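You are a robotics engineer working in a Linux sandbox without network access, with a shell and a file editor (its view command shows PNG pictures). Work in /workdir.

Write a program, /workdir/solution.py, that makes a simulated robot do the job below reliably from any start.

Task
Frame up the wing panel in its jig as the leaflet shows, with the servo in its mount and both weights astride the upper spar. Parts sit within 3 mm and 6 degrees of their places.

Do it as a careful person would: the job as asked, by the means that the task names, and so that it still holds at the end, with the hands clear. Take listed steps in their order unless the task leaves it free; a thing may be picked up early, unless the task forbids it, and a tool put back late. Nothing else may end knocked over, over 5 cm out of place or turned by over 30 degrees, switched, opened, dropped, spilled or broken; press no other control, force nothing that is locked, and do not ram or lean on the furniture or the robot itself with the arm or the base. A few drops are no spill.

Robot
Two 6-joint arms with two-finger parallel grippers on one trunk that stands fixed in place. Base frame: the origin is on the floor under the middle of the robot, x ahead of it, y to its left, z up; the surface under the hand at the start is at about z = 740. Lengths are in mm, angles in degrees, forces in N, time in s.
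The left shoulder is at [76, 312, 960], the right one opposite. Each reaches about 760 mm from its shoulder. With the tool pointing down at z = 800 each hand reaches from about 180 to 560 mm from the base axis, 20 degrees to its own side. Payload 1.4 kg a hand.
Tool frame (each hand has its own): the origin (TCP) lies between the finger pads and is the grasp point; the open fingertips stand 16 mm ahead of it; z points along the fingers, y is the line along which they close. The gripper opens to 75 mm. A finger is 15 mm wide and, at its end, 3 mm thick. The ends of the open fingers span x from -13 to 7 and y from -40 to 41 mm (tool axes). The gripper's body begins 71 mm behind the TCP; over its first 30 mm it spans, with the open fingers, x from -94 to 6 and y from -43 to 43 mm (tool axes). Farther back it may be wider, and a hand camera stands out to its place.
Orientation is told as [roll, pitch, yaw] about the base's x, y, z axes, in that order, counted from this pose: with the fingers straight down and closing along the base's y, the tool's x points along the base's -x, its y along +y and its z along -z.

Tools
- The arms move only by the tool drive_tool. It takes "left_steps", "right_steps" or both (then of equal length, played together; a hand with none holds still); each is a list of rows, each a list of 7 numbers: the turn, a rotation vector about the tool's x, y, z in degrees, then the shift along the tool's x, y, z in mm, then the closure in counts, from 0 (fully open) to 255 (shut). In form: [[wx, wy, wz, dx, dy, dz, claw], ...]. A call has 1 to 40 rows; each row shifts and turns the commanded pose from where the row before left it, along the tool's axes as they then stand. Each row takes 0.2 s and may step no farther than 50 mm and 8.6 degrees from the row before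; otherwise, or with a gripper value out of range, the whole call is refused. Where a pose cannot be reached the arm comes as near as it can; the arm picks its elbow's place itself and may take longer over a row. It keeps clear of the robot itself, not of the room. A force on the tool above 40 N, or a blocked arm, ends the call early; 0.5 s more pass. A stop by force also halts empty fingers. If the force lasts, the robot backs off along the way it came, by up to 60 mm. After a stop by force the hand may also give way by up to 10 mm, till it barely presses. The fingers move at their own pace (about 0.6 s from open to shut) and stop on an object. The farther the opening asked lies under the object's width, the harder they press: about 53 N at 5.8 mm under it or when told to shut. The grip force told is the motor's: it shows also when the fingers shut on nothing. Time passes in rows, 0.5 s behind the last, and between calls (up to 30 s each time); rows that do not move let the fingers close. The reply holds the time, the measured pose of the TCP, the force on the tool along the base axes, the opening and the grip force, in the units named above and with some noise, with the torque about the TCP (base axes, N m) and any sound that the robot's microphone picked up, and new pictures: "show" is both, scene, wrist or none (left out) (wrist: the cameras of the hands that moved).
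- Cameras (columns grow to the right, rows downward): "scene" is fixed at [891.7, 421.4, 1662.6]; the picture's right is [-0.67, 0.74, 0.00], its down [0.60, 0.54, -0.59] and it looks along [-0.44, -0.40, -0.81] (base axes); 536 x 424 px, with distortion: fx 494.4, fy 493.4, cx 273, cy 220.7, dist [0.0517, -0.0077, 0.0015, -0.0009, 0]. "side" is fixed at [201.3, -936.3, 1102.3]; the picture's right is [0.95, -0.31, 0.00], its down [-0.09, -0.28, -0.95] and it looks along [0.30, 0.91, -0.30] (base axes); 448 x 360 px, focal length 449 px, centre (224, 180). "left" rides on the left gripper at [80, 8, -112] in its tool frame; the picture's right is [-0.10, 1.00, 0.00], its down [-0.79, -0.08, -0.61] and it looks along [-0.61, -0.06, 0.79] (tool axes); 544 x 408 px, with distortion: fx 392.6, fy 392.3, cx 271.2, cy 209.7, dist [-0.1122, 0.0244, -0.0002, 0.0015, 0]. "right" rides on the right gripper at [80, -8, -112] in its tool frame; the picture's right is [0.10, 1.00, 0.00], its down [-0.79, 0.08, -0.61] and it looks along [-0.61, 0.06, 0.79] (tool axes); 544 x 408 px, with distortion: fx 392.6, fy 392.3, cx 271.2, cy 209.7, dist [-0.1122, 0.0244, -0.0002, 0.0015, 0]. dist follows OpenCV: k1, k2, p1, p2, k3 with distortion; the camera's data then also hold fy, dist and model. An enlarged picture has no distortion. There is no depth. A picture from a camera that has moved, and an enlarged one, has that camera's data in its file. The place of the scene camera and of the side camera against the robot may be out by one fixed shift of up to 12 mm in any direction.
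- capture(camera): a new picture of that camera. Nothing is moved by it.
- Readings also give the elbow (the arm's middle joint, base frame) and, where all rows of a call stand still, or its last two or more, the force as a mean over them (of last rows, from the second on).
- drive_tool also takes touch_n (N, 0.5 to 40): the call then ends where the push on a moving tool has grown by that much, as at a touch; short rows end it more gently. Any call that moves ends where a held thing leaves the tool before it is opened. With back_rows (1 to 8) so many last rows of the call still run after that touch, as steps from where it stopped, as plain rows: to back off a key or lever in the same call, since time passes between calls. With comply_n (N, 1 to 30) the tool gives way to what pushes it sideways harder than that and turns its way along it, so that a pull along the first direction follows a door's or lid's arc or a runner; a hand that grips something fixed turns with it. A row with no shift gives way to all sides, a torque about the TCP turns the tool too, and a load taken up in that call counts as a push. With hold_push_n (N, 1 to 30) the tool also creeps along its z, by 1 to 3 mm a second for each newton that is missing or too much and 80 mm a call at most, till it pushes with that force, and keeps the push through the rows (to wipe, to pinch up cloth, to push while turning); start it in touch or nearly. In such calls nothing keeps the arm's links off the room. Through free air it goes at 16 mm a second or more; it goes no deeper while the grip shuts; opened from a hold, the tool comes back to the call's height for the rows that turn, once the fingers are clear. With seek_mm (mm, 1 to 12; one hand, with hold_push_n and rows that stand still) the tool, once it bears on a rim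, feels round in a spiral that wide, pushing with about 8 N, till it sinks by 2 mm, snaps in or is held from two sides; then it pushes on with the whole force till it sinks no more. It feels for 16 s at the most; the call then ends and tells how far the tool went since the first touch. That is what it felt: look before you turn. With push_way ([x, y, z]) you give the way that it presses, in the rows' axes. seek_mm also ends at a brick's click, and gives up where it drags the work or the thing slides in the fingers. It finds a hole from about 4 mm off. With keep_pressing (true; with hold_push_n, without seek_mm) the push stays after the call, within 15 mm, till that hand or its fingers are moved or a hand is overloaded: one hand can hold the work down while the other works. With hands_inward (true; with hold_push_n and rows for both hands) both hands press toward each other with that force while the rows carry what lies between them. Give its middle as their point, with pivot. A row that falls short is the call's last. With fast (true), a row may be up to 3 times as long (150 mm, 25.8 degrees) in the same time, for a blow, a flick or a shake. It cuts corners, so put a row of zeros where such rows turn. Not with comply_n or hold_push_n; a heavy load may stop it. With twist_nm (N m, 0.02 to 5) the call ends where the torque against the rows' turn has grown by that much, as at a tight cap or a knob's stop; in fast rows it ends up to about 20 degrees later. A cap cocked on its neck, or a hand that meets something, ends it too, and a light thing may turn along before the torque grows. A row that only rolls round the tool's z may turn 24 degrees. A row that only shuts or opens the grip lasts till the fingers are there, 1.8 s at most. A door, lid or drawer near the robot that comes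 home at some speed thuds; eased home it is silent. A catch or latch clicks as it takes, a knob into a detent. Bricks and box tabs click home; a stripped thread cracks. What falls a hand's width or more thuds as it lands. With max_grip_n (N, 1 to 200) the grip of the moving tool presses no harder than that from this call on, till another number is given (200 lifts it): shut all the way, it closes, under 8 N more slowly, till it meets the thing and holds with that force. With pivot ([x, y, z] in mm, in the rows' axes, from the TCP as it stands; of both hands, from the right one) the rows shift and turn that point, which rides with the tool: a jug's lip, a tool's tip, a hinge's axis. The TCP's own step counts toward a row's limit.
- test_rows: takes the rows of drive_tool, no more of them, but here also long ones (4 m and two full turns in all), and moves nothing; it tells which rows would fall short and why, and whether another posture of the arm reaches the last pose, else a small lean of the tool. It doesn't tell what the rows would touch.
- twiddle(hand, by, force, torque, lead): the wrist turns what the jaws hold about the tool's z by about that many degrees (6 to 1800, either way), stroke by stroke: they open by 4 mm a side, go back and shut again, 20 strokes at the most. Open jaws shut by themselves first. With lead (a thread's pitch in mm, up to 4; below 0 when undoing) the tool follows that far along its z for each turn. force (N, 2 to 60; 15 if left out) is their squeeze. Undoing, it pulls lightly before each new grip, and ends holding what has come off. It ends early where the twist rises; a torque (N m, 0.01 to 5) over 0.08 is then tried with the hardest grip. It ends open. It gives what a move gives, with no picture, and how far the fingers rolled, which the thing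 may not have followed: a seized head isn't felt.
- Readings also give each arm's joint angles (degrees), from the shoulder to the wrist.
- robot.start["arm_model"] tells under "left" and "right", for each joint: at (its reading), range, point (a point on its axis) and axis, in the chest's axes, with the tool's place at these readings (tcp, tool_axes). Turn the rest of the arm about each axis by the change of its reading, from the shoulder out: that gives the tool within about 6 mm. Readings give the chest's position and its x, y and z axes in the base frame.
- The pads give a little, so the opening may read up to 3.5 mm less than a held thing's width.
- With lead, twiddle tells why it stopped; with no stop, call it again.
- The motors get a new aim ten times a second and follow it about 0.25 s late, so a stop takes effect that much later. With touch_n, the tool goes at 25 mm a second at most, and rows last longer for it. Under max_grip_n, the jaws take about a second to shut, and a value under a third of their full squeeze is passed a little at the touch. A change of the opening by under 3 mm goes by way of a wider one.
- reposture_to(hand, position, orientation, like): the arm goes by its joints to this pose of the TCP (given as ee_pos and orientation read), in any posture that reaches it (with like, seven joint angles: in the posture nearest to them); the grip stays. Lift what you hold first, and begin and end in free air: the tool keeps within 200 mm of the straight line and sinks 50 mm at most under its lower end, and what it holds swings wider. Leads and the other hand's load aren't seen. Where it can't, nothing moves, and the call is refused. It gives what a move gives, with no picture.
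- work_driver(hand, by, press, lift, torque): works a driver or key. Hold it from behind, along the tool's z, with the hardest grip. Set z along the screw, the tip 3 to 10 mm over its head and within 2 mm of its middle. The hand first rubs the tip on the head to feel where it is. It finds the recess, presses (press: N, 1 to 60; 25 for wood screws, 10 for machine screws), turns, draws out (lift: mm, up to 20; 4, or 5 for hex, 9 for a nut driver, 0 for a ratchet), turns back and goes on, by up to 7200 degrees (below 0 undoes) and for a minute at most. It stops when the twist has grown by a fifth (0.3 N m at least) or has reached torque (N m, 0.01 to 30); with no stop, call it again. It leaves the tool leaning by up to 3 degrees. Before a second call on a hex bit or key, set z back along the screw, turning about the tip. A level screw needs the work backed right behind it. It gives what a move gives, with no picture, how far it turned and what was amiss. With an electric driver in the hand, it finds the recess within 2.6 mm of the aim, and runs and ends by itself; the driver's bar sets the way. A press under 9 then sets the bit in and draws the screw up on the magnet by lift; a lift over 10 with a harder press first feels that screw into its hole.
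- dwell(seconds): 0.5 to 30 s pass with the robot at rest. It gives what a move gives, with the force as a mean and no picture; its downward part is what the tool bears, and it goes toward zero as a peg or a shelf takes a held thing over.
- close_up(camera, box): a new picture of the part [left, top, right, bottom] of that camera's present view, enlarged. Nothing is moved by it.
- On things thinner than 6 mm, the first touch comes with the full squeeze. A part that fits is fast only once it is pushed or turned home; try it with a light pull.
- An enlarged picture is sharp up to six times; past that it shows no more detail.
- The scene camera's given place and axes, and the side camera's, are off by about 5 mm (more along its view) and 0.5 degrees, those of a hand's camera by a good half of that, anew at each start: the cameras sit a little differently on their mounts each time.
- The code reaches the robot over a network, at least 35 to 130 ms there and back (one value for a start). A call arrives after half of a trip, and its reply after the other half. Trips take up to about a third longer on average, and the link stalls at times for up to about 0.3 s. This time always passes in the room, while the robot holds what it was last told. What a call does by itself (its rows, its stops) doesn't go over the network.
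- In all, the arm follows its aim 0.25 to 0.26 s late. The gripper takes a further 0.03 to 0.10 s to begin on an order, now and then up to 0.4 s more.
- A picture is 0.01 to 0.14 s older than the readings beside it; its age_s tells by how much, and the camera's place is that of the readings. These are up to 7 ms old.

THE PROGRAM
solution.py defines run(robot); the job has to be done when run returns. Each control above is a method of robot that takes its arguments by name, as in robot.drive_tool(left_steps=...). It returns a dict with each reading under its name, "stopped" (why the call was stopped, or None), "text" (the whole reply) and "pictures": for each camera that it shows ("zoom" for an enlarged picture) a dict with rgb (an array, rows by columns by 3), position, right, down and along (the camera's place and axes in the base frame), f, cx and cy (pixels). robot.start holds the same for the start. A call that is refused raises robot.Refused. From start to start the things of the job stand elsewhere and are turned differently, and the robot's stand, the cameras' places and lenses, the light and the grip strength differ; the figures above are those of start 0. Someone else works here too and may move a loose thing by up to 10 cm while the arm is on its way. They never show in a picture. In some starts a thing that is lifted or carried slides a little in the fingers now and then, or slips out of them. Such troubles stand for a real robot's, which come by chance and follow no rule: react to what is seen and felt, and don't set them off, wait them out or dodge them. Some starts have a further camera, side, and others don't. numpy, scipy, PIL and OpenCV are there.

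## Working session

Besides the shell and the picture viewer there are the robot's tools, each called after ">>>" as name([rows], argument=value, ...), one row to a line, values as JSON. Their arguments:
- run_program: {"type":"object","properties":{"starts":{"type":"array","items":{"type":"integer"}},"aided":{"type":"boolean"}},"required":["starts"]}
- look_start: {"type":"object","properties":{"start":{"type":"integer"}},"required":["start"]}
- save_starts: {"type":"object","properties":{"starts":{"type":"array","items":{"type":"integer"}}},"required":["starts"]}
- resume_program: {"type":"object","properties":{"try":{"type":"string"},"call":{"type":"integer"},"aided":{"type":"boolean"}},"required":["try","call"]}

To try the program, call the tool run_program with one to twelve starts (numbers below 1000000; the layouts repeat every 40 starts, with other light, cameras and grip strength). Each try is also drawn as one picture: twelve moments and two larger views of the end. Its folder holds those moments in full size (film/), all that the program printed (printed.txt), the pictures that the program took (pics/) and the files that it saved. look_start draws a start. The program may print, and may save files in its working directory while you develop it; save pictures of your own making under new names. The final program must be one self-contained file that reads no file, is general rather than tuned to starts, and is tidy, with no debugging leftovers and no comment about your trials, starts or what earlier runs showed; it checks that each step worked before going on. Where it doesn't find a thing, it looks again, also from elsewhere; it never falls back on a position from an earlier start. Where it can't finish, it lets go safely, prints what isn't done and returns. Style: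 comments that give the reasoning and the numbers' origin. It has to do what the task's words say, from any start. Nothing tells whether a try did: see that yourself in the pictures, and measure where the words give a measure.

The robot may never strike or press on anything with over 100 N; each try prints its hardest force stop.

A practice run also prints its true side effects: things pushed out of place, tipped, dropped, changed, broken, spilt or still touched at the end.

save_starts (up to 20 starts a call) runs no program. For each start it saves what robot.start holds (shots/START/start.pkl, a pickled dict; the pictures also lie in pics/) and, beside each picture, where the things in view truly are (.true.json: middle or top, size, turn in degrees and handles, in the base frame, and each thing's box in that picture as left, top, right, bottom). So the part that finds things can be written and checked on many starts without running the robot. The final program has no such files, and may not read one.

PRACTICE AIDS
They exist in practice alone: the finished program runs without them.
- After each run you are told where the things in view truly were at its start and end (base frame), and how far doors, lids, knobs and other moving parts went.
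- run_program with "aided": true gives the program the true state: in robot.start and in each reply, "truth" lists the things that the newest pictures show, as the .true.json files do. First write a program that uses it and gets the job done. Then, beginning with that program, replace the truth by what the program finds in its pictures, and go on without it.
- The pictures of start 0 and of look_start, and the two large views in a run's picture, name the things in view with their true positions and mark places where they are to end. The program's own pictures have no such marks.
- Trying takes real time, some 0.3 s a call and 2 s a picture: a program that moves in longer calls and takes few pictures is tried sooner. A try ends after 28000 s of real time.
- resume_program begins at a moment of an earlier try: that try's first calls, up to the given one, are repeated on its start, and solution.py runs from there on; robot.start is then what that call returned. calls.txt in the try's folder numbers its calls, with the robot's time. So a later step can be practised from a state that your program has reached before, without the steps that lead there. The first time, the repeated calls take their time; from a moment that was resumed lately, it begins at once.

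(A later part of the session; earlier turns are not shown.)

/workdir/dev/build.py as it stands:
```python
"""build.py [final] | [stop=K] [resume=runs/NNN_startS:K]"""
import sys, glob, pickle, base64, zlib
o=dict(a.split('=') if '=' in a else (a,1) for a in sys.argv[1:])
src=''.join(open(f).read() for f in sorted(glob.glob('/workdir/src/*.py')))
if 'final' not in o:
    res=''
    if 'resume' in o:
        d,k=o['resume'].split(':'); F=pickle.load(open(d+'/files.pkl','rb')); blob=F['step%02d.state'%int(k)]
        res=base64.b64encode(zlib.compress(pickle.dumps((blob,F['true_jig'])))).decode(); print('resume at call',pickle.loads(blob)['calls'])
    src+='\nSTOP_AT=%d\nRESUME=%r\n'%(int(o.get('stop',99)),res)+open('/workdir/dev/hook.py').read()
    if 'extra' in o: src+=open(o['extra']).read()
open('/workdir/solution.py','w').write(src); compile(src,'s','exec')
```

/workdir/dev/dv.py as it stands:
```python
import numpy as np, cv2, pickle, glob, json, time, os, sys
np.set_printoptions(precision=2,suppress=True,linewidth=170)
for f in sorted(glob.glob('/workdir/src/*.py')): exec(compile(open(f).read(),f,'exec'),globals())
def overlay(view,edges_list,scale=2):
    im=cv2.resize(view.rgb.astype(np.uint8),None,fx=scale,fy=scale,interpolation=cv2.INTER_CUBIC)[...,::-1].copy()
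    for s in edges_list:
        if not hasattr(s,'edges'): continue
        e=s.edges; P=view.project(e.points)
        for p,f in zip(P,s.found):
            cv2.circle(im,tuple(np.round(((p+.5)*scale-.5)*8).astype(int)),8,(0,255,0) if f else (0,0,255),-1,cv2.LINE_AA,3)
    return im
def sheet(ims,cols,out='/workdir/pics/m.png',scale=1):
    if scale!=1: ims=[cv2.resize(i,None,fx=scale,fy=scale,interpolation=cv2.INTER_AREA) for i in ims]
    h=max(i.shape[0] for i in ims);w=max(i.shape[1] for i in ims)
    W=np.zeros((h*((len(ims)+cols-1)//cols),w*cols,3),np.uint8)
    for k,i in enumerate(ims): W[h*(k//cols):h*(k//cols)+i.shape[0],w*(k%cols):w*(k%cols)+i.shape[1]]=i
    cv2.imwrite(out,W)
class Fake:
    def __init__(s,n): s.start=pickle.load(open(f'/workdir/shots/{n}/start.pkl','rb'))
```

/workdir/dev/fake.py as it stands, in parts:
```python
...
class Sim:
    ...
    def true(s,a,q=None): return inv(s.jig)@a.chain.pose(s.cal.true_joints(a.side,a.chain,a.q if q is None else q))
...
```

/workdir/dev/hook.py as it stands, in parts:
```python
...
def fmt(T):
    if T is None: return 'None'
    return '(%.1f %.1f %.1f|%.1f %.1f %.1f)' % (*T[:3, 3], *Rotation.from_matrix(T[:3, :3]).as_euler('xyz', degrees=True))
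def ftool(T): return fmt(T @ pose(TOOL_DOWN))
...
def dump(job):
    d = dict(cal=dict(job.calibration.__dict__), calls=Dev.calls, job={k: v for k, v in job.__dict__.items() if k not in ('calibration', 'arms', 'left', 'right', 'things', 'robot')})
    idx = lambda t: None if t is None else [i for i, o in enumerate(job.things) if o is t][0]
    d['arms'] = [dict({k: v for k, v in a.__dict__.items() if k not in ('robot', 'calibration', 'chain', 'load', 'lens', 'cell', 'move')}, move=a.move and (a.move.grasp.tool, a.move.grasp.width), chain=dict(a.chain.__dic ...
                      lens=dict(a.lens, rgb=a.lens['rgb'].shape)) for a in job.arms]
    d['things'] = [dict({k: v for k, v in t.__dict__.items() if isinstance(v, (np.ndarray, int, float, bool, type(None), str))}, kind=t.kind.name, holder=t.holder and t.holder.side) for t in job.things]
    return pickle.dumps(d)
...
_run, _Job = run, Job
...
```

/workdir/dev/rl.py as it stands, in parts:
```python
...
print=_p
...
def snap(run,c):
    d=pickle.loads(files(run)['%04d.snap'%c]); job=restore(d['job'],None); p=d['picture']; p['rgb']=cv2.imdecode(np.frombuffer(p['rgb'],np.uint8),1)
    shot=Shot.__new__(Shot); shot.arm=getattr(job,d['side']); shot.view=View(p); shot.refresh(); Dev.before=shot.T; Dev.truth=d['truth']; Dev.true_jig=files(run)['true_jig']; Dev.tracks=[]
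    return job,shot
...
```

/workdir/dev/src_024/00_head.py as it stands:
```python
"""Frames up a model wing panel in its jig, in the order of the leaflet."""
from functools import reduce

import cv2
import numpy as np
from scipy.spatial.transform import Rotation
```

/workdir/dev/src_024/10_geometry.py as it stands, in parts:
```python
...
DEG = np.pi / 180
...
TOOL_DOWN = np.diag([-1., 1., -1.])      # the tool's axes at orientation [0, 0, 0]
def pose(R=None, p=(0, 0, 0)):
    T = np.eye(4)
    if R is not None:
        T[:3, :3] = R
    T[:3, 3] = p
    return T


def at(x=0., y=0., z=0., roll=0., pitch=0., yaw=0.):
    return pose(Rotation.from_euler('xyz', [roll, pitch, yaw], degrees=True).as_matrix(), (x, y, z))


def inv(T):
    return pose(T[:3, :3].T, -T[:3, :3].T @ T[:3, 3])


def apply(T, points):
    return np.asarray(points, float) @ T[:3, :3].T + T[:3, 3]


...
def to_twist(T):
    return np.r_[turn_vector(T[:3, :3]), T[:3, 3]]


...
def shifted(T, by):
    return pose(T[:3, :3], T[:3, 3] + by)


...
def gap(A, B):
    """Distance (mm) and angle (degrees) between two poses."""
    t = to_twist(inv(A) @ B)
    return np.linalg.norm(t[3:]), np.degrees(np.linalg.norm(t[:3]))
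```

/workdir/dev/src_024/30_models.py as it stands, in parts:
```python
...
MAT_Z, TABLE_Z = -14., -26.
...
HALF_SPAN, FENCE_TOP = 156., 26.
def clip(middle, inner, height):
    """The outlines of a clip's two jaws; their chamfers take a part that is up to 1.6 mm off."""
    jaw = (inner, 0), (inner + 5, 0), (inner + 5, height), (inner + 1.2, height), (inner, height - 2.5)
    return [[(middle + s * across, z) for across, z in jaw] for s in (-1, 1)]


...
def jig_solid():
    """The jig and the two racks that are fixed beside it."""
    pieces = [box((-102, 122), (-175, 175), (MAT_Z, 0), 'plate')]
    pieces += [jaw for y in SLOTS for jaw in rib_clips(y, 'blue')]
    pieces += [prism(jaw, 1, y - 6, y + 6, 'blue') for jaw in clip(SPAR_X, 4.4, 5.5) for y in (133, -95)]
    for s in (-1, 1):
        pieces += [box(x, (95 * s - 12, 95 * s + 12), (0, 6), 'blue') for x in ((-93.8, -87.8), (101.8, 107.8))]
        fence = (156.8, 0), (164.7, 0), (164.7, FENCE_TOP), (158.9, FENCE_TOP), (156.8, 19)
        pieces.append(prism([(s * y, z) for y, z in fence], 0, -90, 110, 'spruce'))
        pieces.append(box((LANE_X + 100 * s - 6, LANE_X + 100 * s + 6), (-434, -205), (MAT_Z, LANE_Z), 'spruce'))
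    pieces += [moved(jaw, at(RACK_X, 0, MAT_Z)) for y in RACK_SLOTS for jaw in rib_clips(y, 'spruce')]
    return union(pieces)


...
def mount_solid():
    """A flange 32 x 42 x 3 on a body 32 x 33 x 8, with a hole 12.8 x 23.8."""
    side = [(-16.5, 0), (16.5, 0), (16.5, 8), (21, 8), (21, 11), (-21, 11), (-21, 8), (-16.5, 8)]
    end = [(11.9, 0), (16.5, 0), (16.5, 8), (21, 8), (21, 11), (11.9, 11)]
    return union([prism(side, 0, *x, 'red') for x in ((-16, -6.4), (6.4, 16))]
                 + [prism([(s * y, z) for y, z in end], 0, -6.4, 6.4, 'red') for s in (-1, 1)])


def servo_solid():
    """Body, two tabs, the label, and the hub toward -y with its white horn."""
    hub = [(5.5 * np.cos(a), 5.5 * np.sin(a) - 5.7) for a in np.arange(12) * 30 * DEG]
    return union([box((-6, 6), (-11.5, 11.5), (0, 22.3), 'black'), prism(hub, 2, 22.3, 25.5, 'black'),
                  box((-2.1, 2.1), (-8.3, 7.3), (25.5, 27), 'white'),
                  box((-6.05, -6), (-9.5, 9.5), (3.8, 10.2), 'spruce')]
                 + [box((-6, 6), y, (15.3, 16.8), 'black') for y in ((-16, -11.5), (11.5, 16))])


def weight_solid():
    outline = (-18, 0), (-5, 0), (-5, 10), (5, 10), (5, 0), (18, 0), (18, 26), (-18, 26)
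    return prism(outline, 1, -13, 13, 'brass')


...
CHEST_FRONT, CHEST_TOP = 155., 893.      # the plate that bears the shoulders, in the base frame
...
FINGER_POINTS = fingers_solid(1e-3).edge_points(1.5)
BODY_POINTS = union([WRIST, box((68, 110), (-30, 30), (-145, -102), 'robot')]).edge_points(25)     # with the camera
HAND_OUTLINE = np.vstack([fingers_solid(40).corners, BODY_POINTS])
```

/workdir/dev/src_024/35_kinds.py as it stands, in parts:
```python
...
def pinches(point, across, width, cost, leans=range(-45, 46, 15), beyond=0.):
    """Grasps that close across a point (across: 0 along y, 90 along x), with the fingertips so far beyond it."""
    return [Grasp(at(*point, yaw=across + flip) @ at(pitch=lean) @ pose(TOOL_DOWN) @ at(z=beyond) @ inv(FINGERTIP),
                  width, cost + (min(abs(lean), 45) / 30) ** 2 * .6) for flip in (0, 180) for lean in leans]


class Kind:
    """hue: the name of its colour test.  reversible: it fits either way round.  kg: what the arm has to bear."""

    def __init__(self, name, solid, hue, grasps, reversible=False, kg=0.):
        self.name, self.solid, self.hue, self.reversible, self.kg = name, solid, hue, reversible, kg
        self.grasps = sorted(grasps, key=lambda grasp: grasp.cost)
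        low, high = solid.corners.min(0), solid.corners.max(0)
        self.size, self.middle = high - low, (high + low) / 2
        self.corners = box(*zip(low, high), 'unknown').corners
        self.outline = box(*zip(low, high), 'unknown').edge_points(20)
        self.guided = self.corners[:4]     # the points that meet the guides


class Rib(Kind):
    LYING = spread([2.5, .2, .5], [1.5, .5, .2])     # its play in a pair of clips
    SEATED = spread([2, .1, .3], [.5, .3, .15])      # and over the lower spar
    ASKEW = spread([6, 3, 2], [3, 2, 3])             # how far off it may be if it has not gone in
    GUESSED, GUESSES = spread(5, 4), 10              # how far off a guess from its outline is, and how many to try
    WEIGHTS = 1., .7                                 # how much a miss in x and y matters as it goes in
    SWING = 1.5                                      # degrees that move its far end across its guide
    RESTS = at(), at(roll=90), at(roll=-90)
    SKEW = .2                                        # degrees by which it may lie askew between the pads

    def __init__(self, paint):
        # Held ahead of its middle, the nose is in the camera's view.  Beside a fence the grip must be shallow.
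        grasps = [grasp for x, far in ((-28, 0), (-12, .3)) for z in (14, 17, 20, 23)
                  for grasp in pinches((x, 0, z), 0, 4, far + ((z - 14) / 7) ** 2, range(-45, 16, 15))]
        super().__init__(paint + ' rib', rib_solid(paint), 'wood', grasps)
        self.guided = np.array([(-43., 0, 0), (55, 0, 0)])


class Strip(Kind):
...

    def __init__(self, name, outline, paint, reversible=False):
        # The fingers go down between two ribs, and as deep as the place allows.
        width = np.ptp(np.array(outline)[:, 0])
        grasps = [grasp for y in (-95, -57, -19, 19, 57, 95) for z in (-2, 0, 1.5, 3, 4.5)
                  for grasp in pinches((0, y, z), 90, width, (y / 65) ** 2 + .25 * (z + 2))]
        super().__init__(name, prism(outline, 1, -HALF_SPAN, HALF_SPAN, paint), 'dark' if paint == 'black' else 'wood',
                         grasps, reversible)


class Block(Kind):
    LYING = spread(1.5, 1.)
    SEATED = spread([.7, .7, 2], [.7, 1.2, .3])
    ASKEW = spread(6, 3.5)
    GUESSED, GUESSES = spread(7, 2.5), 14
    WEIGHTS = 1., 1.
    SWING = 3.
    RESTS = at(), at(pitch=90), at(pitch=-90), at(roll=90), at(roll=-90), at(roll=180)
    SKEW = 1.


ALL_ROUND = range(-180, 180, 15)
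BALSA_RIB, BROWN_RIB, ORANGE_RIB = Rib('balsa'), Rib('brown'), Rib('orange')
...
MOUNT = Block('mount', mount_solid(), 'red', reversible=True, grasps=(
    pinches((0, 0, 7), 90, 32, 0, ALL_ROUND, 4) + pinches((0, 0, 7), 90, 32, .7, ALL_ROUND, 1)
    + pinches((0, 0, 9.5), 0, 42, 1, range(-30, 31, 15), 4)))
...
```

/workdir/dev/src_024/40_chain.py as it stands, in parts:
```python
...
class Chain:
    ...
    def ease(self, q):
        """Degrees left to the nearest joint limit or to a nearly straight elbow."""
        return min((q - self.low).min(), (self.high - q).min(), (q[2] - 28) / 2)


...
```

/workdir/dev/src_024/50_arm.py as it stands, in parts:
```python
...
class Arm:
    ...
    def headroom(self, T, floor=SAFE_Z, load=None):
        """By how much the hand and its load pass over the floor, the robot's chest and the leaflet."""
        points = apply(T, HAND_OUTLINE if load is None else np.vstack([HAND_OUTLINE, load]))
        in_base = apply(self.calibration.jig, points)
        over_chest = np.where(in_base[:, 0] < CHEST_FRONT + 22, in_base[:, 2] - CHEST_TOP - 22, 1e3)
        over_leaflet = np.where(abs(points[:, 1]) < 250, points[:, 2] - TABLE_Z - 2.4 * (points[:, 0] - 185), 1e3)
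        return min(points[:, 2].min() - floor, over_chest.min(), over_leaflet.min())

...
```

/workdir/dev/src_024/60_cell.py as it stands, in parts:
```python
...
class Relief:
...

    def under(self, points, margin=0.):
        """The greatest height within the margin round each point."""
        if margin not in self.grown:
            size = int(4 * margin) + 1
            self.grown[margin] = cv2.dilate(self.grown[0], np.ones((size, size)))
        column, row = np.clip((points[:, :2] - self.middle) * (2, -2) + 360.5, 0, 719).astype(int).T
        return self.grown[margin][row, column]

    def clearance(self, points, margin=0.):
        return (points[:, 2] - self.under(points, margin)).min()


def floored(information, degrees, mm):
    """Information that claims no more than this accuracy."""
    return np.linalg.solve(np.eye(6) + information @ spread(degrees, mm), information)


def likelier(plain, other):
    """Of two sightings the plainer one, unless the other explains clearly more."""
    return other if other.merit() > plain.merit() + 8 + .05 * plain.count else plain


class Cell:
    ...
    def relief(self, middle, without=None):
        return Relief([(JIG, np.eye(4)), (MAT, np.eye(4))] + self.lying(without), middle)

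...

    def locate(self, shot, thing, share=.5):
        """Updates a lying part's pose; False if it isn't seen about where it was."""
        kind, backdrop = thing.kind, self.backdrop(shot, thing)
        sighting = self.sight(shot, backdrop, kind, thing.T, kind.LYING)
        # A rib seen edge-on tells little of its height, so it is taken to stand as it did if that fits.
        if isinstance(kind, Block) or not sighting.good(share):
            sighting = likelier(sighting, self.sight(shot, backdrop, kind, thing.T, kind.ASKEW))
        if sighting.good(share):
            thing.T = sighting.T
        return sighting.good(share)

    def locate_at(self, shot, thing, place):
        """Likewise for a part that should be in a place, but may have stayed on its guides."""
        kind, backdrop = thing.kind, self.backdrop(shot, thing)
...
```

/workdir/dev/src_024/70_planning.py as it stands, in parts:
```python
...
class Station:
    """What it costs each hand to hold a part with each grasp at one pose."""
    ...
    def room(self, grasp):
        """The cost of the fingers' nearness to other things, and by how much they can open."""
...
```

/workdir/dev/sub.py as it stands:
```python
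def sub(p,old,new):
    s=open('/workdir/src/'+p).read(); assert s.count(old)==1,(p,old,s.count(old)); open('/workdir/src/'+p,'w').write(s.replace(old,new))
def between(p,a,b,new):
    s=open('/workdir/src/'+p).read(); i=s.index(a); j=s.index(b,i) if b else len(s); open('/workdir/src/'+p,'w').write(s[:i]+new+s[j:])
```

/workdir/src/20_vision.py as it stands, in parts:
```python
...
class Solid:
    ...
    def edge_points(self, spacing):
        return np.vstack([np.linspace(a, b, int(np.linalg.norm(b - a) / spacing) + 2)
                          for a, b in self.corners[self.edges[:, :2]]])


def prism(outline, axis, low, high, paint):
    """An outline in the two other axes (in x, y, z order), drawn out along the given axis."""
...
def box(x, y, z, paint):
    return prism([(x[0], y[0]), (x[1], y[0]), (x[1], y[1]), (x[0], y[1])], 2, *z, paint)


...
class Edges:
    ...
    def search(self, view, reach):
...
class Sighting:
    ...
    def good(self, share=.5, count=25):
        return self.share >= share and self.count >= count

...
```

View /workdir/pics/m.png

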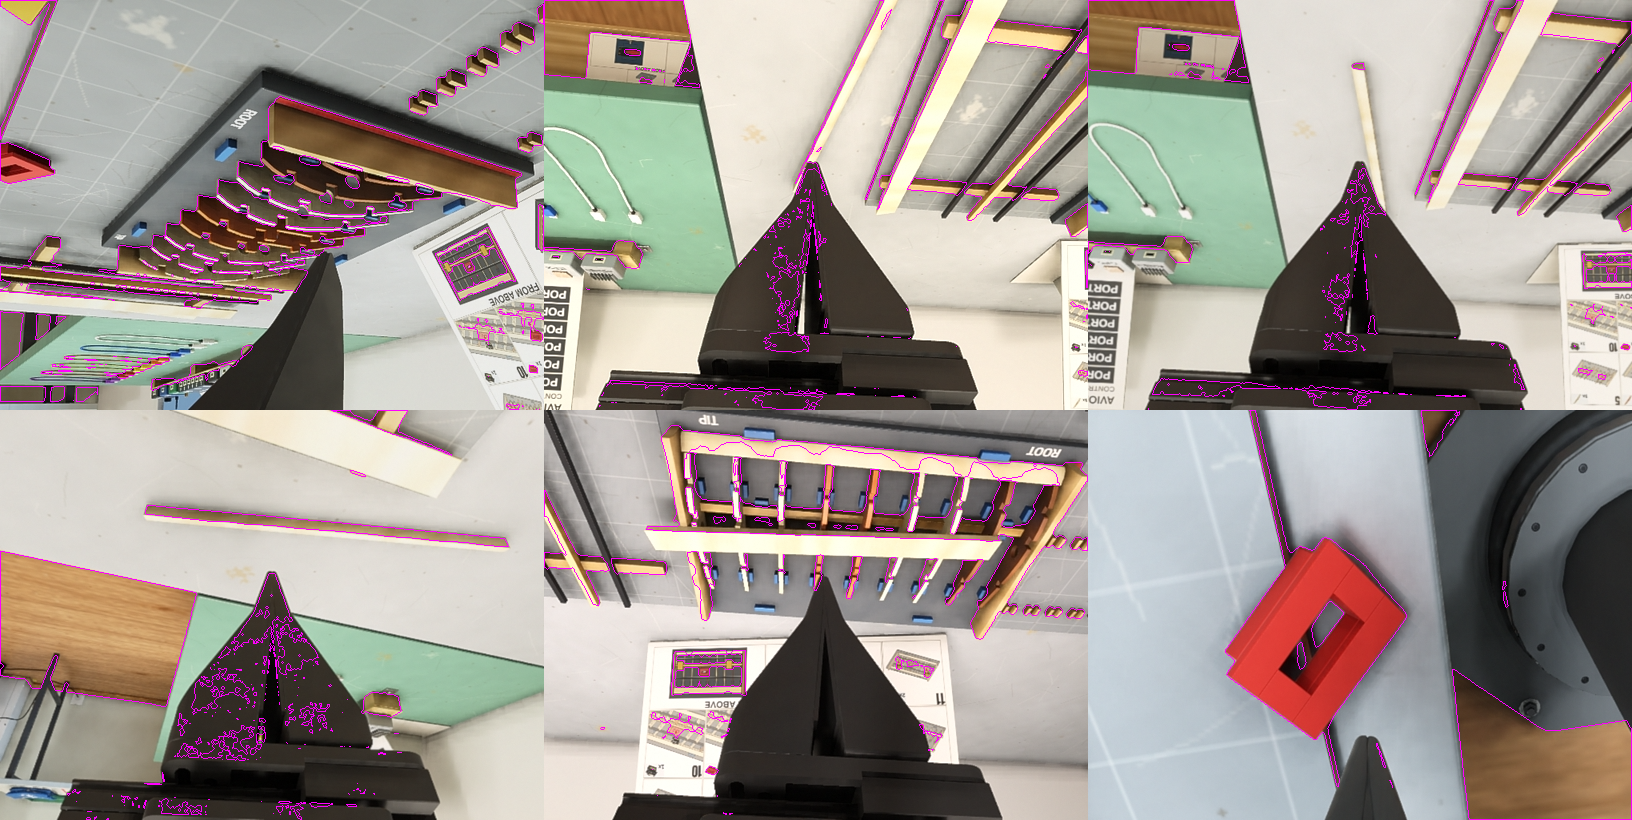

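```bash
cd /workdir; cat > /tmp/b.py <<'E'
exec(open('/workdir/dev/rl.py').read())
job,shot=snap('024_start0',394)
m=[t for t in job.things if t.kind is MOUNT][0]
print(fmt(m.T), apply(m.T,MOUNT.solid.corners)[:,2].min())
st=Station(job.relief(m.T[:3,3],m),MOUNT,m.T,True)
for g in MOUNT.grasps:
    tool=m.T@g.tool
    if tool[2,2]<-.64:
        print(g.width,'%.1f'%g.cost,ftool(tool),st.room(g),'head %.0f'%job.right.headroom(tool,-np.inf),'ease %.1f %.1f'%(job.right.ease(tool),job.left.ease(tool)),'%.1f'%st.ease(job.right,g))
E
python3 /tmp/b.py; python3 - <<'E'
import json,glob
for n in range(20):
    f=glob.glob(f'/workdir/shots/{n}/pics/*scene*.true.json') or glob.glob(f'/workdir/shots/{n}/*scene*.true.json')
    t=json.load(open(f[0])); t=t['things'] if isinstance(t,dict) else t
    r=[x for x in t if 'rib' in x['name']]; jx=r[0]['centre'][0]-35; jy=min(x['centre'][1] for x in r)-201
    print(n,jx,jy,[(x['name'][:6],x['centre'][0]-jx,x['centre'][1]-jy,x['centre'][2]-766,x['yaw'],x['tilt']) for x in t if 'mount' in x['name'] or 'leading' in x['name'] and x['centre'][2]<760])
E
```

```text
(-200.8 -178.6 -14.1|-25.6 16.7 121.1) -25.538845347452614
32 0.0 (-209.3 -177.7 2.9|18.4 24.5 -141.0) (0.0, 16) head -144 ease -9.0 -9.0 inf
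32 0.0 (-211.4 -179.5 1.7|-18.4 -24.5 39.0) (0.0, 16) head -113 ease 7.3 6.4 inf
32 0.1 (-206.8 -176.0 3.5|17.0 10.2 -145.8) (0.0, 16) head -123 ease -9.0 1.5 inf
32 0.1 (-211.5 -179.5 1.6|21.6 38.6 -135.0) (inf, 0.0) head -175 ease -9.0 -9.0 inf
32 0.1 (-213.2 -181.2 -0.3|-21.6 -38.6 45.0) (0.0, 16) head -152 ease -9.0 -9.0 inf
32 0.1 (-209.2 -177.6 3.0|-17.0 -10.2 34.2) (0.0, 16) head -78 ease 23.0 13.6 inf
32 0.6 (-204.0 -174.4 3.3|16.7 -4.2 -150.1) (0.0, 16) head -110 ease -9.0 11.9 inf
32 0.6 (-206.6 -175.9 3.5|-16.7 4.2 29.9) (0.0, 16) head -52 ease 38.7 16.1 inf
32 0.7 (-210.8 -177.7 5.5|18.4 24.5 -141.0) (0.0, 16) head -142 ease -9.0 -9.0 inf
32 0.7 (-213.0 -179.5 4.3|-18.4 -24.5 39.0) (0.0, 16) head -111 ease 7.3 6.4 inf
32 0.8 (-207.7 -175.5 6.3|17.0 10.2 -145.8) (0.0, 16) head -120 ease -9.0 1.8 inf
32 0.8 (-213.6 -180.0 3.8|21.6 38.6 -135.0) (inf, 0.0) head -173 ease -9.0 -9.0 inf
32 0.8 (-215.2 -181.6 1.9|-21.6 -38.6 45.0) (0.0, 16) head -150 ease -9.0 -9.0 inf
32 0.8 (-210.1 -177.2 5.8|-17.0 -10.2 34.2) (0.0, 16) head -75 ease 23.1 13.7 inf
42 1.0 (-210.9 -179.8 4.9|-25.6 16.7 121.1) (0.0, 16) head -140 ease -0.6 -9.0 inf
42 1.0 (-212.4 -177.4 4.0|25.6 -16.7 -58.9) (0.0, 16) head -130 ease -9.0 -9.0 inf
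42 1.1 (-209.0 -182.3 5.1|-24.5 3.1 127.6) (0.0, 16) head -126 ease -9.0 -9.0 inf
42 1.1 (-212.5 -177.2 4.0|-28.6 30.1 113.7) (0.8, 12) head -168 ease 7.8 -9.0 inf
42 1.1 (-213.5 -174.9 2.5|28.6 -30.1 -66.3) (0.8, 12) head -140 ease -9.0 9.5 inf
42 1.1 (-210.8 -180.0 4.9|24.5 -3.1 -52.4) (0.0, 16) head -124 ease 7.5 -9.0 inf
32 1.3 (-204.3 -173.6 6.2|16.7 -4.2 -150.1) (0.0, 16) head -107 ease -9.0 12.1 inf
32 1.3 (-206.9 -175.0 6.4|-16.7 4.2 29.9) (0.0, 16) head -49 ease 38.9 16.2 inf
32 1.3 (-198.8 -172.2 0.6|20.0 -32.8 -160.0) (inf, 0.0) head 642 ease -9.0 17.0 inf
32 1.3 (-201.3 -173.1 2.3|17.6 -18.5 -154.7) (0.0, 16) head -81 ease -9.0 16.0 inf
32 1.3 (-203.9 -174.3 3.3|-17.6 18.5 25.3) (1.5, 16) head -28 ease 44.0 15.4 inf
32 1.3 (-201.2 -173.1 2.2|-20.0 32.8 20.0) (inf, 0.0) head 654 ease 26.9 11.6 0.7
42 1.6 (-206.8 -184.6 4.5|-24.9 -10.5 133.8) (0.0, 16) head -120 ease -9.0 -9.0 inf
42 1.6 (-208.9 -182.5 5.1|24.9 10.5 -46.2) (0.0, 16) head -53 ease 19.5 -9.0 inf
32 2.0 (-197.7 -170.7 3.0|20.0 -32.8 -160.0) (inf, 0.0) head 641 ease -9.0 17.2 inf
32 2.0 (-200.9 -171.9 5.0|17.6 -18.5 -154.7) (0.0, 16) head -78 ease -9.0 16.2 inf
32 2.0 (-203.5 -173.1 6.0|-17.6 18.5 25.3) (1.5, 16) head -25 ease 43.3 15.6 inf
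32 2.0 (-200.1 -171.6 4.6|-20.0 32.8 20.0) (inf, 0.0) head 653 ease 26.2 11.8 0.7
0 467.0 -60.0 [('servo ', -203.0, -179.0, -9.0, 40.0, 32)]
1 467.0 -110.0 [('leadin', 79.0, -502.0, -20.0, 13.0, 0), ('servo ', -137.0, 344.0, -9.0, 68.0, 0)]
2 467.0 -160.0 [('servo ', -179.0, 94.0, -9.0, 142.0, 0)]
3 517.0 -110.0 [('leadin', -41.0, -502.0, -20.0, 167.0, 0), ('servo ', -191.0, -30.0, -9.0, -122.0, 0)]
4 517.0 -110.0 [('servo ', -205.0, 18.0, -10.0, -112.0, 30)]
5 467.0 -160.0 [('leadin', 5.0, -533.0, -20.0, -7.0, 0), ('servo ', -199.0, 104.0, -9.0, -66.0, 0)]
6 467.0 -160.0 [('leadin', -4.0, -490.0, -20.0, -176.0, 0), ('servo ', -159.0, -164.0, -9.0, -47.0, 0)]
7 517.0 -110.0 [('servo ', -173.0, -152.0, -9.0, 9.0, 0)]
8 417.0 -60.0 [('servo ', -96.0, 318.0, -9.0, -124.0, 0)]
9 467.0 -60.0 [('servo ', -105.0, 385.0, -9.0, -121.0, 0)]
10 417.0 -110.0 [('servo ', -206.0, 301.0, -12.0, 85.0, 34)]
11 467.0 -110.0 [('servo ', -208.0, 9.0, -12.0, -16.0, 27)]
12 467.0 -160.0 [('servo ', -101.0, 425.0, -9.0, -5.0, 0)]
13 467.0 -10.0 [('servo ', -208.0, 213.0, -12.0, -116.0, 25)]
14 517.0 -60.0 [('servo ', -189.0, 152.0, -9.0, 142.0, 0)]
15 517.0 -110.0 [('servo ', -158.0, -16.0, -9.0, 108.0, 0)]
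16 517.0 -10.0 [('servo ', -177.0, -54.0, -9.0, -105.0, 0)]
17 517.0 -110.0 [('servo ', -216.0, 12.0, -14.0, 105.0, 26)]
18 417.0 -60.0 [('servo ', -164.0, -11.0, -9.0, 145.0, 0)]
19 517.0 -10.0 [('servo ', -154.0, 165.0, -9.0, 134.0, 0)]
```

```bash
cd /workdir; cat > dev/probe_chest.py <<'E'
def run(robot):
    import pickle
    job = _Job(robot); arm = job.left; out = []
    for y in (0, 190):
        for z in (770, 810, 850):
            for roll, pitch, yaw in [(0,0,0),(0,20,0),(0,40,0),(0,0,-45),(0,30,-45),(0,0,-90),(0,30,-90),(0,-30,-90),(20,0,-90),(-20,0,-90),(0,0,60),(0,30,45),(0,0,-120)]:
                T0 = at(340, y, z, roll, pitch, yaw) @ pose(TOOL_DOWN)
                T1 = shifted(T0, (0, 0, 100))
                rows, now = [], arm.aim
                for T in [T1, T0] + [shifted(T0, (-5 * k, 0, 0)) for k in range(1, 39)]:
                    t = to_twist(inv(now) @ T); rows.append([*(t[:3] / DEG).round(2).tolist(), *t[3:].round(1).tolist(), 0]); now = T
                try: text = robot.test_rows(left_steps=rows)['text']
                except robot.Refused as e: text = 'REFUSED ' + str(e)
                out.append(((y, z, roll, pitch, yaw), text))
    pickle.dump(out, open('probe.pkl', 'wb')); builtins.print(out[0][1][:600])
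E
python3 dev/build.py extra=dev/probe_chest.py
```

```text
(no output)
```

>>> run_program(starts=[10], aided=true)

```text
start 10: the program ran to its end; ended at 4 s after 78 calls; force stops 0; side effects: none; picture: runs/025_start10/film.png
truly, at the start (base frame, mm): brown root rib middle [452.0, 147.0, 766.0], turned -90.0 degrees; brown root rib middle [452.0, 287.0, 766.0], turned -90.0 degrees; balsa rib middle [452.0, 315.0, 766.0], turned -90.0 degrees; balsa rib middle [452.0, 91.0, 766.0], turned -90.0 degrees; orange servo rib middle [452.0, 231.0, 766.0], turned -90.0 degrees; orange servo rib middle [452.0, 119.0, 766.0], turned -90.0 degrees; balsa rib middle [452.0, 203.0, 766.0], turned -90.0 degrees; balsa rib middle [452.0, 259.0, 766.0], turned -90.0 degrees; balsa rib middle [452.0, 175.0, 766.0], turned -90.0 degrees; spruce spar middle [382.0, -332.0, 768.0], turned 0.0 degrees; spruce spar middle [382.0, -406.0, 768.0], turned 0.0 degrees; carbon spar middle [382.0, -369.0, 767.0], turned 0.0 degrees; carbon spar middle [382.0, -443.0, 767.0], turned 0.0 degrees; leading edge strip middle [382.0, -480.0, 770.0], turned 0.0 degrees; trailing edge strip middle [382.0, -524.0, 768.0], turned 0.0 degrees; servo mount middle [211.0, 191.0, 754.0], turned 85.0 degrees
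truly, at the end (base frame, mm): brown root rib middle [452.0, 147.0, 766.0], turned -90.0 degrees; brown root rib middle [452.0, 287.0, 766.0], turned -90.0 degrees; balsa rib middle [452.0, 315.0, 766.0], turned -90.0 degrees; balsa rib middle [452.0, 91.0, 766.0], turned -90.0 degrees; orange servo rib middle [452.0, 231.0, 766.0], turned -90.0 degrees; orange servo rib middle [452.0, 119.0, 766.0], turned -90.0 degrees; balsa rib middle [452.0, 203.0, 766.0], turned -90.0 degrees; balsa rib middle [452.0, 259.0, 766.0], turned -90.0 degrees; balsa rib middle [452.0, 175.0, 766.0], turned -90.0 degrees; spruce spar middle [382.0, -332.0, 768.0], turned 0.0 degrees; spruce spar middle [382.0, -406.0, 768.0], turned 0.0 degrees; carbon spar middle [382.0, -369.0, 767.0], turned 0.0 degrees; carbon spar middle [382.0, -443.0, 767.0], turned 0.0 degrees; leading edge strip middle [382.0, -480.0, 770.0], turned 0.0 degrees; trailing edge strip middle [382.0, -524.0, 768.0], turned 0.0 degrees; servo mount middle [211.0, 191.0, 754.0], turned 85.0 degrees
left hand would fall short: row 20, 21, 22, 23, 24, 25, 26, 27, 28, 29, 30, 31, 32, 33, 34, 35, 36, 37, 38, 39, 40 (row 20: the arm would meet the other arm; short by 3.0 mm and 0.0 degrees; no clear posture reaches the last pose from here)
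```

```bash
cd /workdir; cat > /tmp/b.py <<'E'
exec(open('/workdir/dev/dv.py').read())
import re
for key,text in pickle.load(open('/workdir/runs/025_start10/probe.pkl','rb')):
    m=re.search(r'short: row ([\d, ]+) \(row (\d+): ([^;]*);',text)
    if not m: print(key,text[:80]); continue
    rows=[int(v) for v in m[1].split(',')]
    y,z,r,p,w=key; first=[k for k in rows if k>2][0]; x=340-5*(first-2)
    T=at(x,y,z,r,p,w)@pose(TOOL_DOWN); P=apply(T,HAND_OUTLINE); low=P[(P[:,2]<893)&(P[:,2]>825)]; i=low[:,0].argmin() if len(low) else None
    print(key,'x',x,m[3][-22:], '' if i is None else 'nearest %.0f z %.0f'%(low[i,0],low[i,2]), 'minx %.0f z %.0f'%tuple(P[P[:,0].argmin()][[0,2]]))
E
python3 /tmp/b.py | grep -v "other arm"
```

```text
(0, 770, 0, 20, 0) x 155 (1 is at the shoulder) nearest 126 z 889 minx 87 z 903
(0, 770, 0, 40, 0) x 335 (1 is at the shoulder) nearest 348 z 892 minx 316 z 919
(0, 770, 0, 30, -45) x 335 (1 is at the shoulder) nearest 302 z 837 minx 282 z 913
(0, 770, 0, -30, -90) x 220  meet the robot's body nearest 148 z 856 minx 148 z 856
(0, 770, 0, 0, 60) x 215  meet the robot's body nearest 134 z 872 minx 134 z 915
(0, 770, 0, 30, 45) x 190  meet the robot's body nearest 157 z 837 minx 137 z 913
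(0, 810, 0, 20, 0) x 300 (1 is at the shoulder) nearest 297 z 827 minx 232 z 943
(0, 810, 0, 40, 0) x 335 (1 is at the shoulder) nearest 338 z 827 minx 316 z 959
(0, 810, 0, 30, -45) x 335 (1 is at the shoulder) nearest 297 z 864 minx 282 z 953
(0, 810, 0, 30, -90) x 335 (1 is at the shoulder) nearest 263 z 846 minx 263 z 846
(0, 810, 0, -30, -90) x 220  meet the robot's body nearest 148 z 886 minx 148 z 896
(0, 810, -20, 0, -90) x 335 (1 is at the shoulder) nearest 286 z 887 minx 286 z 887
(0, 810, 0, 0, 60) x 210  meet the robot's body nearest 142 z 881 minx 129 z 955
(0, 810, 0, 30, 45) x 195  meet the robot's body nearest 157 z 864 minx 142 z 953
(0, 850, 0, 20, 0) x 260 (1 is at the shoulder) nearest 250 z 837 minx 192 z 983
(0, 850, 0, 40, 0) x 335 (1 is at the shoulder) nearest 321 z 841 minx 316 z 999
(0, 850, 0, 30, -45) x 335 (1 is at the shoulder) nearest 310 z 839 minx 282 z 993
(0, 850, 0, 30, -90) x 335 (1 is at the shoulder) nearest 263 z 886 minx 263 z 886
(0, 850, 0, -30, -90) x 205  meet the robot's body nearest 133 z 892 minx 133 z 936
(0, 850, -20, 0, -90) x 335 (1 is at the shoulder) nearest 308 z 843 minx 286 z 927
(0, 850, 0, 0, 60) x 200  meet the robot's body nearest 173 z 866 minx 119 z 995
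(0, 850, 0, 30, 45) x 195  meet the robot's body nearest 170 z 839 minx 142 z 993
(190, 770, 0, 0, 0) x 175  meet the robot's body nearest 65 z 872 minx 65 z 915
(190, 770, 0, 20, 0) x 160  meet the robot's body nearest 131 z 889 minx 92 z 903Traceback (most recent call last):
  File "/tmp/b.py", line 7, in <module>
    y,z,r,p,w=key; first=[k for k in rows if k>2][0]; x=340-5*(first-2)
                         ~~~~~~~~~~~~~~~~~~~~~~~~^^^
IndexError: list index out of range
```

```bash
cd /workdir; sed -i 's/first=\[k for k in rows if k>2\]\[0\]/first=([k for k in rows if k>2]+[41])[0]/' /tmp/b.py; python3 /tmp/b.py | grep "^(190"; cat > /tmp/c.py <<'E'
import cv2,numpy as np
a=cv2.imread('/workdir/runs/025_start10/pics/000_scene.png'); b=cv2.imread('/workdir/runs/025_start10/pics/000_side.png')
a=cv2.resize(a,None,fx=1.7,fy=1.7,interpolation=cv2.INTER_CUBIC)
if b is not None:
    b=cv2.resize(b,None,fx=a.shape[0]/b.shape[0],fy=a.shape[0]/b.shape[0],interpolation=cv2.INTER_CUBIC); a=np.hstack([a,b[:a.shape[0]]])
cv2.imwrite('/workdir/pics/m.png',a)
E
python3 /tmp/c.py
```

```text
(190, 770, 0, 0, 0) x 175  meet the robot's body nearest 65 z 872 minx 65 z 915
(190, 770, 0, 20, 0) x 160  meet the robot's body nearest 131 z 889 minx 92 z 903
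(190, 770, 0, 40, 0) x 145 (1 is at the shoulder) nearest 158 z 892 minx 126 z 919
(190, 770, 0, 0, -45) x 205  meet the robot's body nearest 106 z 872 minx 106 z 915
(190, 770, 0, 30, -45) x 190  meet the robot's body nearest 157 z 837 minx 137 z 913
(190, 770, 0, 0, -90) x 220  meet the robot's body nearest 148 z 841 minx 148 z 841
(190, 770, 0, 30, -90) x 220  meet the robot's body nearest 148 z 827 minx 148 z 806
(190, 770, 0, -30, -90) x 220  meet the robot's body nearest 148 z 856 minx 148 z 856
(190, 770, 20, 0, -90) x 240  meet the robot's body nearest 138 z 839 minx 114 z 1011
(190, 770, -20, 0, -90) x 200  meet the robot's body nearest 151 z 847 minx 151 z 847
(190, 770, 0, 0, 60) x 215  meet the robot's body nearest 134 z 872 minx 134 z 915
(190, 770, 0, 30, 45) x 190  meet the robot's body nearest 157 z 837 minx 137 z 913
(190, 770, 0, 0, -120) x 260  meet the robot's body nearest 151 z 870 minx 151 z 870
(190, 810, 0, 0, 0) x 165  meet the robot's body nearest 153 z 881 minx 55 z 955
(190, 810, 0, 20, 0) x 170  meet the robot's body nearest 167 z 827 minx 102 z 943
(190, 810, 0, 40, 0) x 175 (1 is at the shoulder) nearest 178 z 827 minx 156 z 959
(190, 810, 0, 0, -45) x 205  meet the robot's body nearest 146 z 881 minx 106 z 955
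(190, 810, 0, 30, -45) x 195 (1 is at the shoulder) nearest 157 z 864 minx 142 z 953
(190, 810, 0, 0, -90) x 220  meet the robot's body nearest 148 z 881 minx 148 z 881
(190, 810, 0, 30, -90) x 220  meet the robot's body nearest 148 z 846 minx 148 z 846
(190, 810, 0, -30, -90) x 220  meet the robot's body nearest 148 z 886 minx 148 z 896
(190, 810, 20, 0, -90) x 240  meet the robot's body nearest 138 z 879 minx 114 z 1051
(190, 810, -20, 0, -90) x 205  meet the robot's body nearest 156 z 887 minx 156 z 887
(190, 810, 0, 0, 60) x 215  meet the robot's body nearest 147 z 881 minx 134 z 955
(190, 810, 0, 30, 45) x 195  meet the robot's body nearest 157 z 864 minx 142 z 953
(190, 810, 0, 0, -120) x 250  meet the robot's body nearest 141 z 881 minx 141 z 910
(190, 850, 0, 0, 0) x 165  meet the robot's body nearest 156 z 866 minx 55 z 995
(190, 850, 0, 20, 0) x 170 (1 is at the shoulder) nearest 160 z 837 minx 102 z 983
(190, 850, 0, 40, 0) x 335 (1 is at the shoulder) nearest 321 z 841 minx 316 z 999
(190, 850, 0, 0, -45) x 195  meet the robot's body nearest 171 z 866 minx 96 z 995
(190, 850, 0, 30, -45) x 195 (1 is at the shoulder) nearest 170 z 839 minx 142 z 993
(190, 850, 0, 0, -90) x 205  meet the robot's body nearest 179 z 866 minx 133 z 921
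(190, 850, 0, 30, -90) x 220  meet the robot's body nearest 148 z 886 minx 148 z 886
(190, 850, 0, -30, -90) x 205  meet the robot's body nearest 133 z 892 minx 133 z 936
(190, 850, 20, 0, -90) x 215  meet the robot's body nearest 123 z 892 minx 89 z 1091
(190, 850, -20, 0, -90) x 205 (1 is at the shoulder) nearest 178 z 843 minx 156 z 927
(190, 850, 0, 0, 60) x 200  meet the robot's body nearest 173 z 866 minx 119 z 995
(190, 850, 0, 30, 45) x 195 (1 is at the shoulder) nearest 170 z 839 minx 142 z 993
(190, 850, 0, 0, -120) x 210  meet the robot's body nearest 174 z 866 minx 101 z 950
```

View /workdir/pics/m.png

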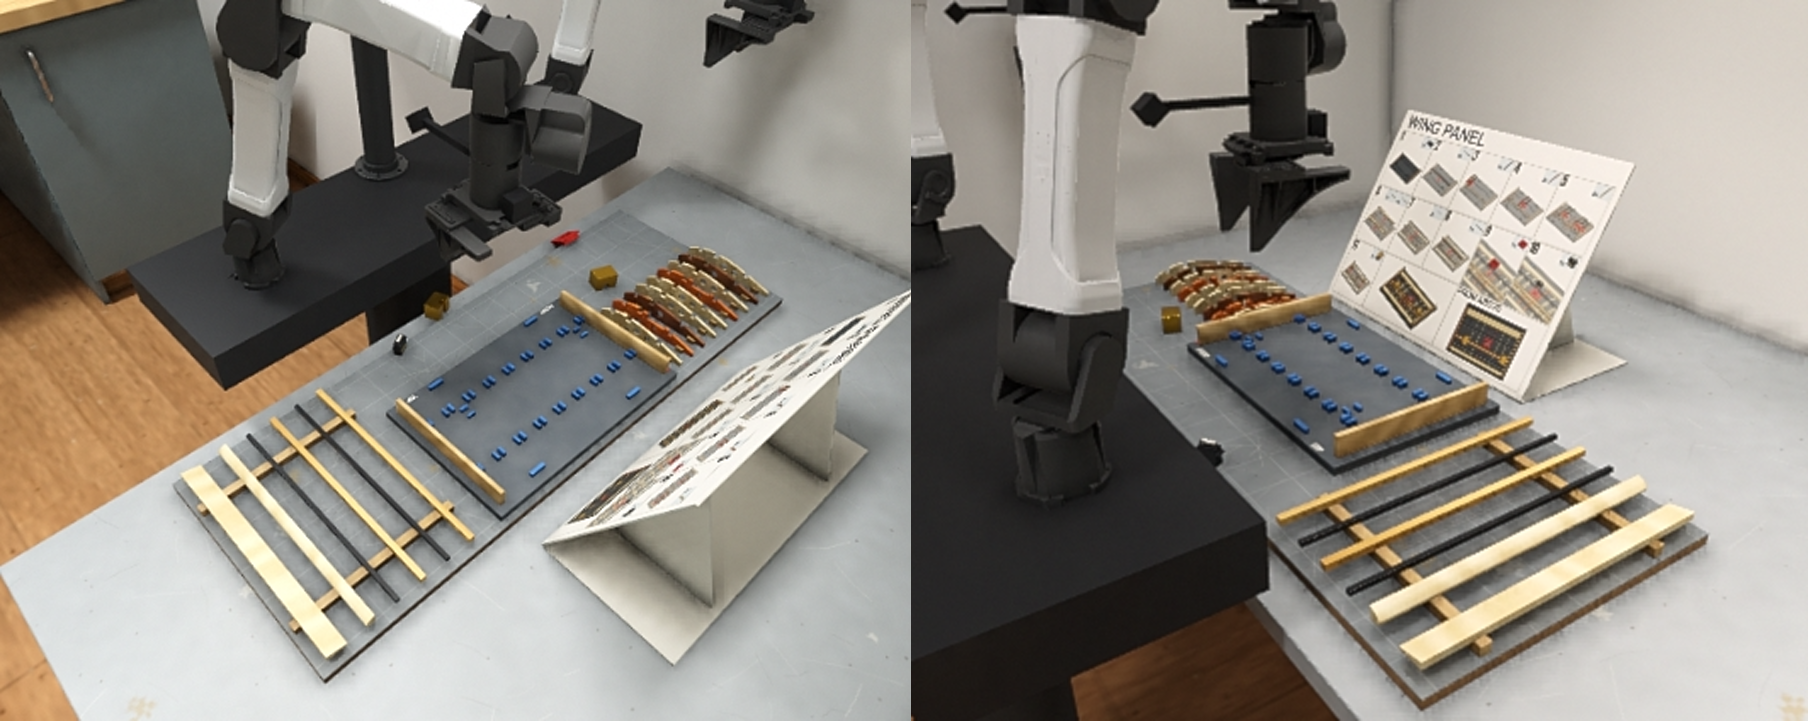

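```bash
cd /workdir; cat > /tmp/e.py <<'E'
exec(open('/workdir/dev/sub.py').read())
# models
sub('30_models.py','''    pieces = [box((-102, 122), (-175, 175), (MAT_Z, 0), 'plate')]
''','''    pieces = [box((-102, 122), (-175, 175), (MAT_Z, 0), 'plate'), box((-90, 110), (166.5, 172.5), (0, .1), 'red')]
''')
sub('30_models.py',"box((-2.1, 2.1), (-8.3, 7.3), (25.5, 27), 'white')","box((-2, 2), (-8.1, 7.1), (25.5, 26.8), 'white')")
sub('30_models.py',"box((-6.05, -6), (-9.5, 9.5), (3.8, 10.2), 'spruce')","box((-6.05, -6), (-9.2, 9.2), (4, 10), 'spruce')")
sub('30_models.py',"box((68, 110), (-30, 30), (-145, -102), 'robot')","box((70, 106), (-22, 22), (-141, -105), 'robot')")
sub('50_arm.py',"in_base[:, 0] < CHEST_FRONT + 22, in_base[:, 2] - CHEST_TOP - 22","in_base[:, 0] < CHEST_FRONT + 12, in_base[:, 2] - CHEST_TOP - 15")
# kinds
between('35_kinds.py','class Kind:','class Rib(Kind)','''class Kind:
    """hue: the name of its colour test.  reversible: it fits either way round.  kg: what the arm has to bear."""

    def __init__(self, name, solid, hue, grasps, reversible=False, kg=0., rounding=0.):
        self.name, self.solid, self.hue, self.reversible, self.kg = name, solid, hue, reversible, kg
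        self.grasps, solid.rounding = sorted(grasps, key=lambda grasp: grasp.cost), rounding
        low, high = solid.corners.min(0), solid.corners.max(0)
        self.size, self.middle = high - low, (high + low) / 2
        self.corners = box(*zip(low, high), 'unknown').corners
        self.outline, self.surface = box(*zip(low, high), 'unknown').edge_points(20), solid.edge_points(2)
        self.guided = self.corners[:4]     # the points that meet the guides


''')
between('35_kinds.py','''    def __init__(self, name, outline, paint, reversible=False):''','class Block','''    def __init__(self, name, outline, paint, shoulder, reversible=False):
        """shoulder: the height under which the pads must get on both sides, or the strip is squeezed out."""
        width, grasps = np.ptp(np.array(outline)[:, 0]), []
        for y, z, lean in product((-95, -57, -19, 19, 57, 95), (-2, 0, 1.5, 3, 4.5), range(-45, 46, 15)):
            bite = shoulder - z + 3 * abs(np.sin(lean * DEG))
            if bite > 1.5:                 # the fingers go down between two ribs
                grasps += pinches((0, y, z), 90, width, (y / 65) ** 2 + 5 / bite ** 2 + .15 * (z + 2), [lean])
        super().__init__(name, prism(outline, 1, -HALF_SPAN, HALF_SPAN, paint), 'dark' if paint == 'black' else 'wood',
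                         grasps, reversible)


''')
between('35_kinds.py','ALL_ROUND = ','KIT = ','''def block_pinches(width, across, points, beyonds):
    """Grasps from all round at (point, cost) pairs and (depth, cost) pairs."""
    return [grasp for (point, cost), (beyond, more) in product(points, beyonds)
            for grasp in pinches(point, across, width, cost + more, range(-180, 180, 15), beyond)]


BALSA_RIB, BROWN_RIB, ORANGE_RIB = Rib('balsa'), Rib('brown'), Rib('orange')
SPRUCE_SPAR = Strip('spruce spar', [(-4, 0), (4, 0), (4, 8), (-4, 8)], 'spruce', 8, reversible=True)
CARBON_SPAR = Strip('carbon spar', [(-3, 0), (3, 0), (3, 6), (-3, 6)], 'black', 6, reversible=True)
LEADING_EDGE = Strip('leading edge', [(-4, 0), (6, 0), (6, 12.6), (0, 10.2), (-4, 7.2), (-6, 3.5)], 'balsa', 3.5)
TRAILING_EDGE = Strip('trailing edge', [(-13, 0), (13, 0), (13, 1.8), (-13, 7.8)], 'balsa', 1.8)
# Grasps off the middle serve for a part that leans on the mat's edge or lies on its side.
MOUNT = Block('mount', mount_solid(), 'red', reversible=True, grasps=(
    block_pinches(32, 90, [((0, 0, 7), 0), ((0, -10, 7), 1.5), ((0, 10, 7), 1.5)], [(4, 0), (1, .7)])
    + block_pinches(42, 0, [((0, 0, 9.5), 1), ((-9, 0, 9.5), 2.5), ((9, 0, 9.5), 2.5)], [(4, 0)])))
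# In its mount the servo can only be held above its tabs.
SERVO = Block('servo', servo_solid(), 'dark', rounding=.3, grasps=(
    [grasp for beyond, cost in ((9, 0), (3, .5), (1.5, 1.5)) for grasp in pinches((0, 0, 20), 90, 12, cost, beyond=beyond)]
    + block_pinches(12, 90, [((0, 0, 12), .5)], [(3, 0)])
    + block_pinches(32, 0, [((0, 0, 16), 1), ((-4, 0, 16), 2), ((4, 0, 16), 2)], [(3.5, 0), (1, 1.5)])))
WEIGHT = Block('weight', weight_solid(), 'brass', reversible=True, kg=.19, rounding=.25, grasps=(
    block_pinches(36, 90, [((0, 0, 15), 0)], [(3, 0), (-3, 1.5)])
    + block_pinches(26, 0, [((0, 0, 18), .3), ((-8, 0, 18), 2), ((8, 0, 18), 2)], [(4, 0)])))
''')
sub('00_head.py','from functools import reduce\n','from functools import reduce\nfrom itertools import product\n')
# cell
between('60_cell.py','''    def under(self, points, margin=0.):''','def floored','''    def under(self, points, margin=0.):
        """The greatest height within the margin round each point; with a negative margin, the least."""
        if margin not in self.grown:
            size = int(4 * abs(margin)) + 1
            self.grown[margin] = (cv2.dilate if margin > 0 else cv2.erode)(self.grown[0], np.ones((size, size)))
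        cells = np.clip((points[..., :2] - self.middle) * (2, -2) + 360.5, 0, 719).astype(int)
        return self.grown[margin][cells[..., 1], cells[..., 0]]

    def clearance(self, points, margin=0.):
        return (points[..., 2] - self.under(points, margin)).min(-1)

    def slide_to_rest(self, points, ray):
        """The shift along a downward ray that lays points on the relief.

        Beside a step it is unsure whether they meet the step or pass it, so the nearer answer is taken.
        """
        shifts = np.arange(-60, 60, .25)[:, None] * ray / np.linalg.norm(ray)
        rests = [np.argmax(np.r_[self.clearance(points + shifts[:-1, None], margin) <= 0, True]) for margin in (-1, -6)]
        return min(shifts[rests], key=np.linalg.norm)


''')
sub('60_cell.py','''        if sighting.good(share):
            thing.T = sighting.T
        return sighting.good(share)
''','''        if sighting.good(share):
            thing.T = sighting.T
            if isinstance(kind, Block) and shot.sees_jig:
                thing.T = min(thing.T, self.rested(shot, thing, thing.T), key=lambda T: abs(gap(T, thing.T)[0] - 3))
        return sighting.good(share)
''')
sub('60_cell.py','''    def locate(self, shot, thing, share=.5):''','''    def rested(self, shot, thing, T):
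        """A picture tells a small part's distance poorly, so it is slid along the line of sight until it rests."""
        middle = apply(T, thing.kind.middle)
        relief = self.relief(middle, thing)
        return shifted(T, relief.slide_to_rest(apply(T, thing.kind.surface), middle - shot.T[:3, 3]))

    def locate(self, shot, thing, share=.5):''')
sub('60_cell.py','''            thing.T = sighting.T
            if isinstance(kind, Block) and shot.sees_jig:
                thing.T = min(thing.T, self.rested(shot, thing, thing.T), key=lambda T: abs(gap(T, thing.T)[0] - 3))
''','''            thing.T = sighting.T
            if isinstance(kind, Block) and shot.sees_jig:
                rested = self.rested(shot, thing, thing.T)
                thing.T = rested if gap(rested, thing.T)[0] < 5 else thing.T
''')
E
python3 /tmp/e.py; python3 dev/ov.py 024_start12 141r; python3 dev/crop.py 024_start12 300 0 520 300 3 141r
```

```text
(no output)
```

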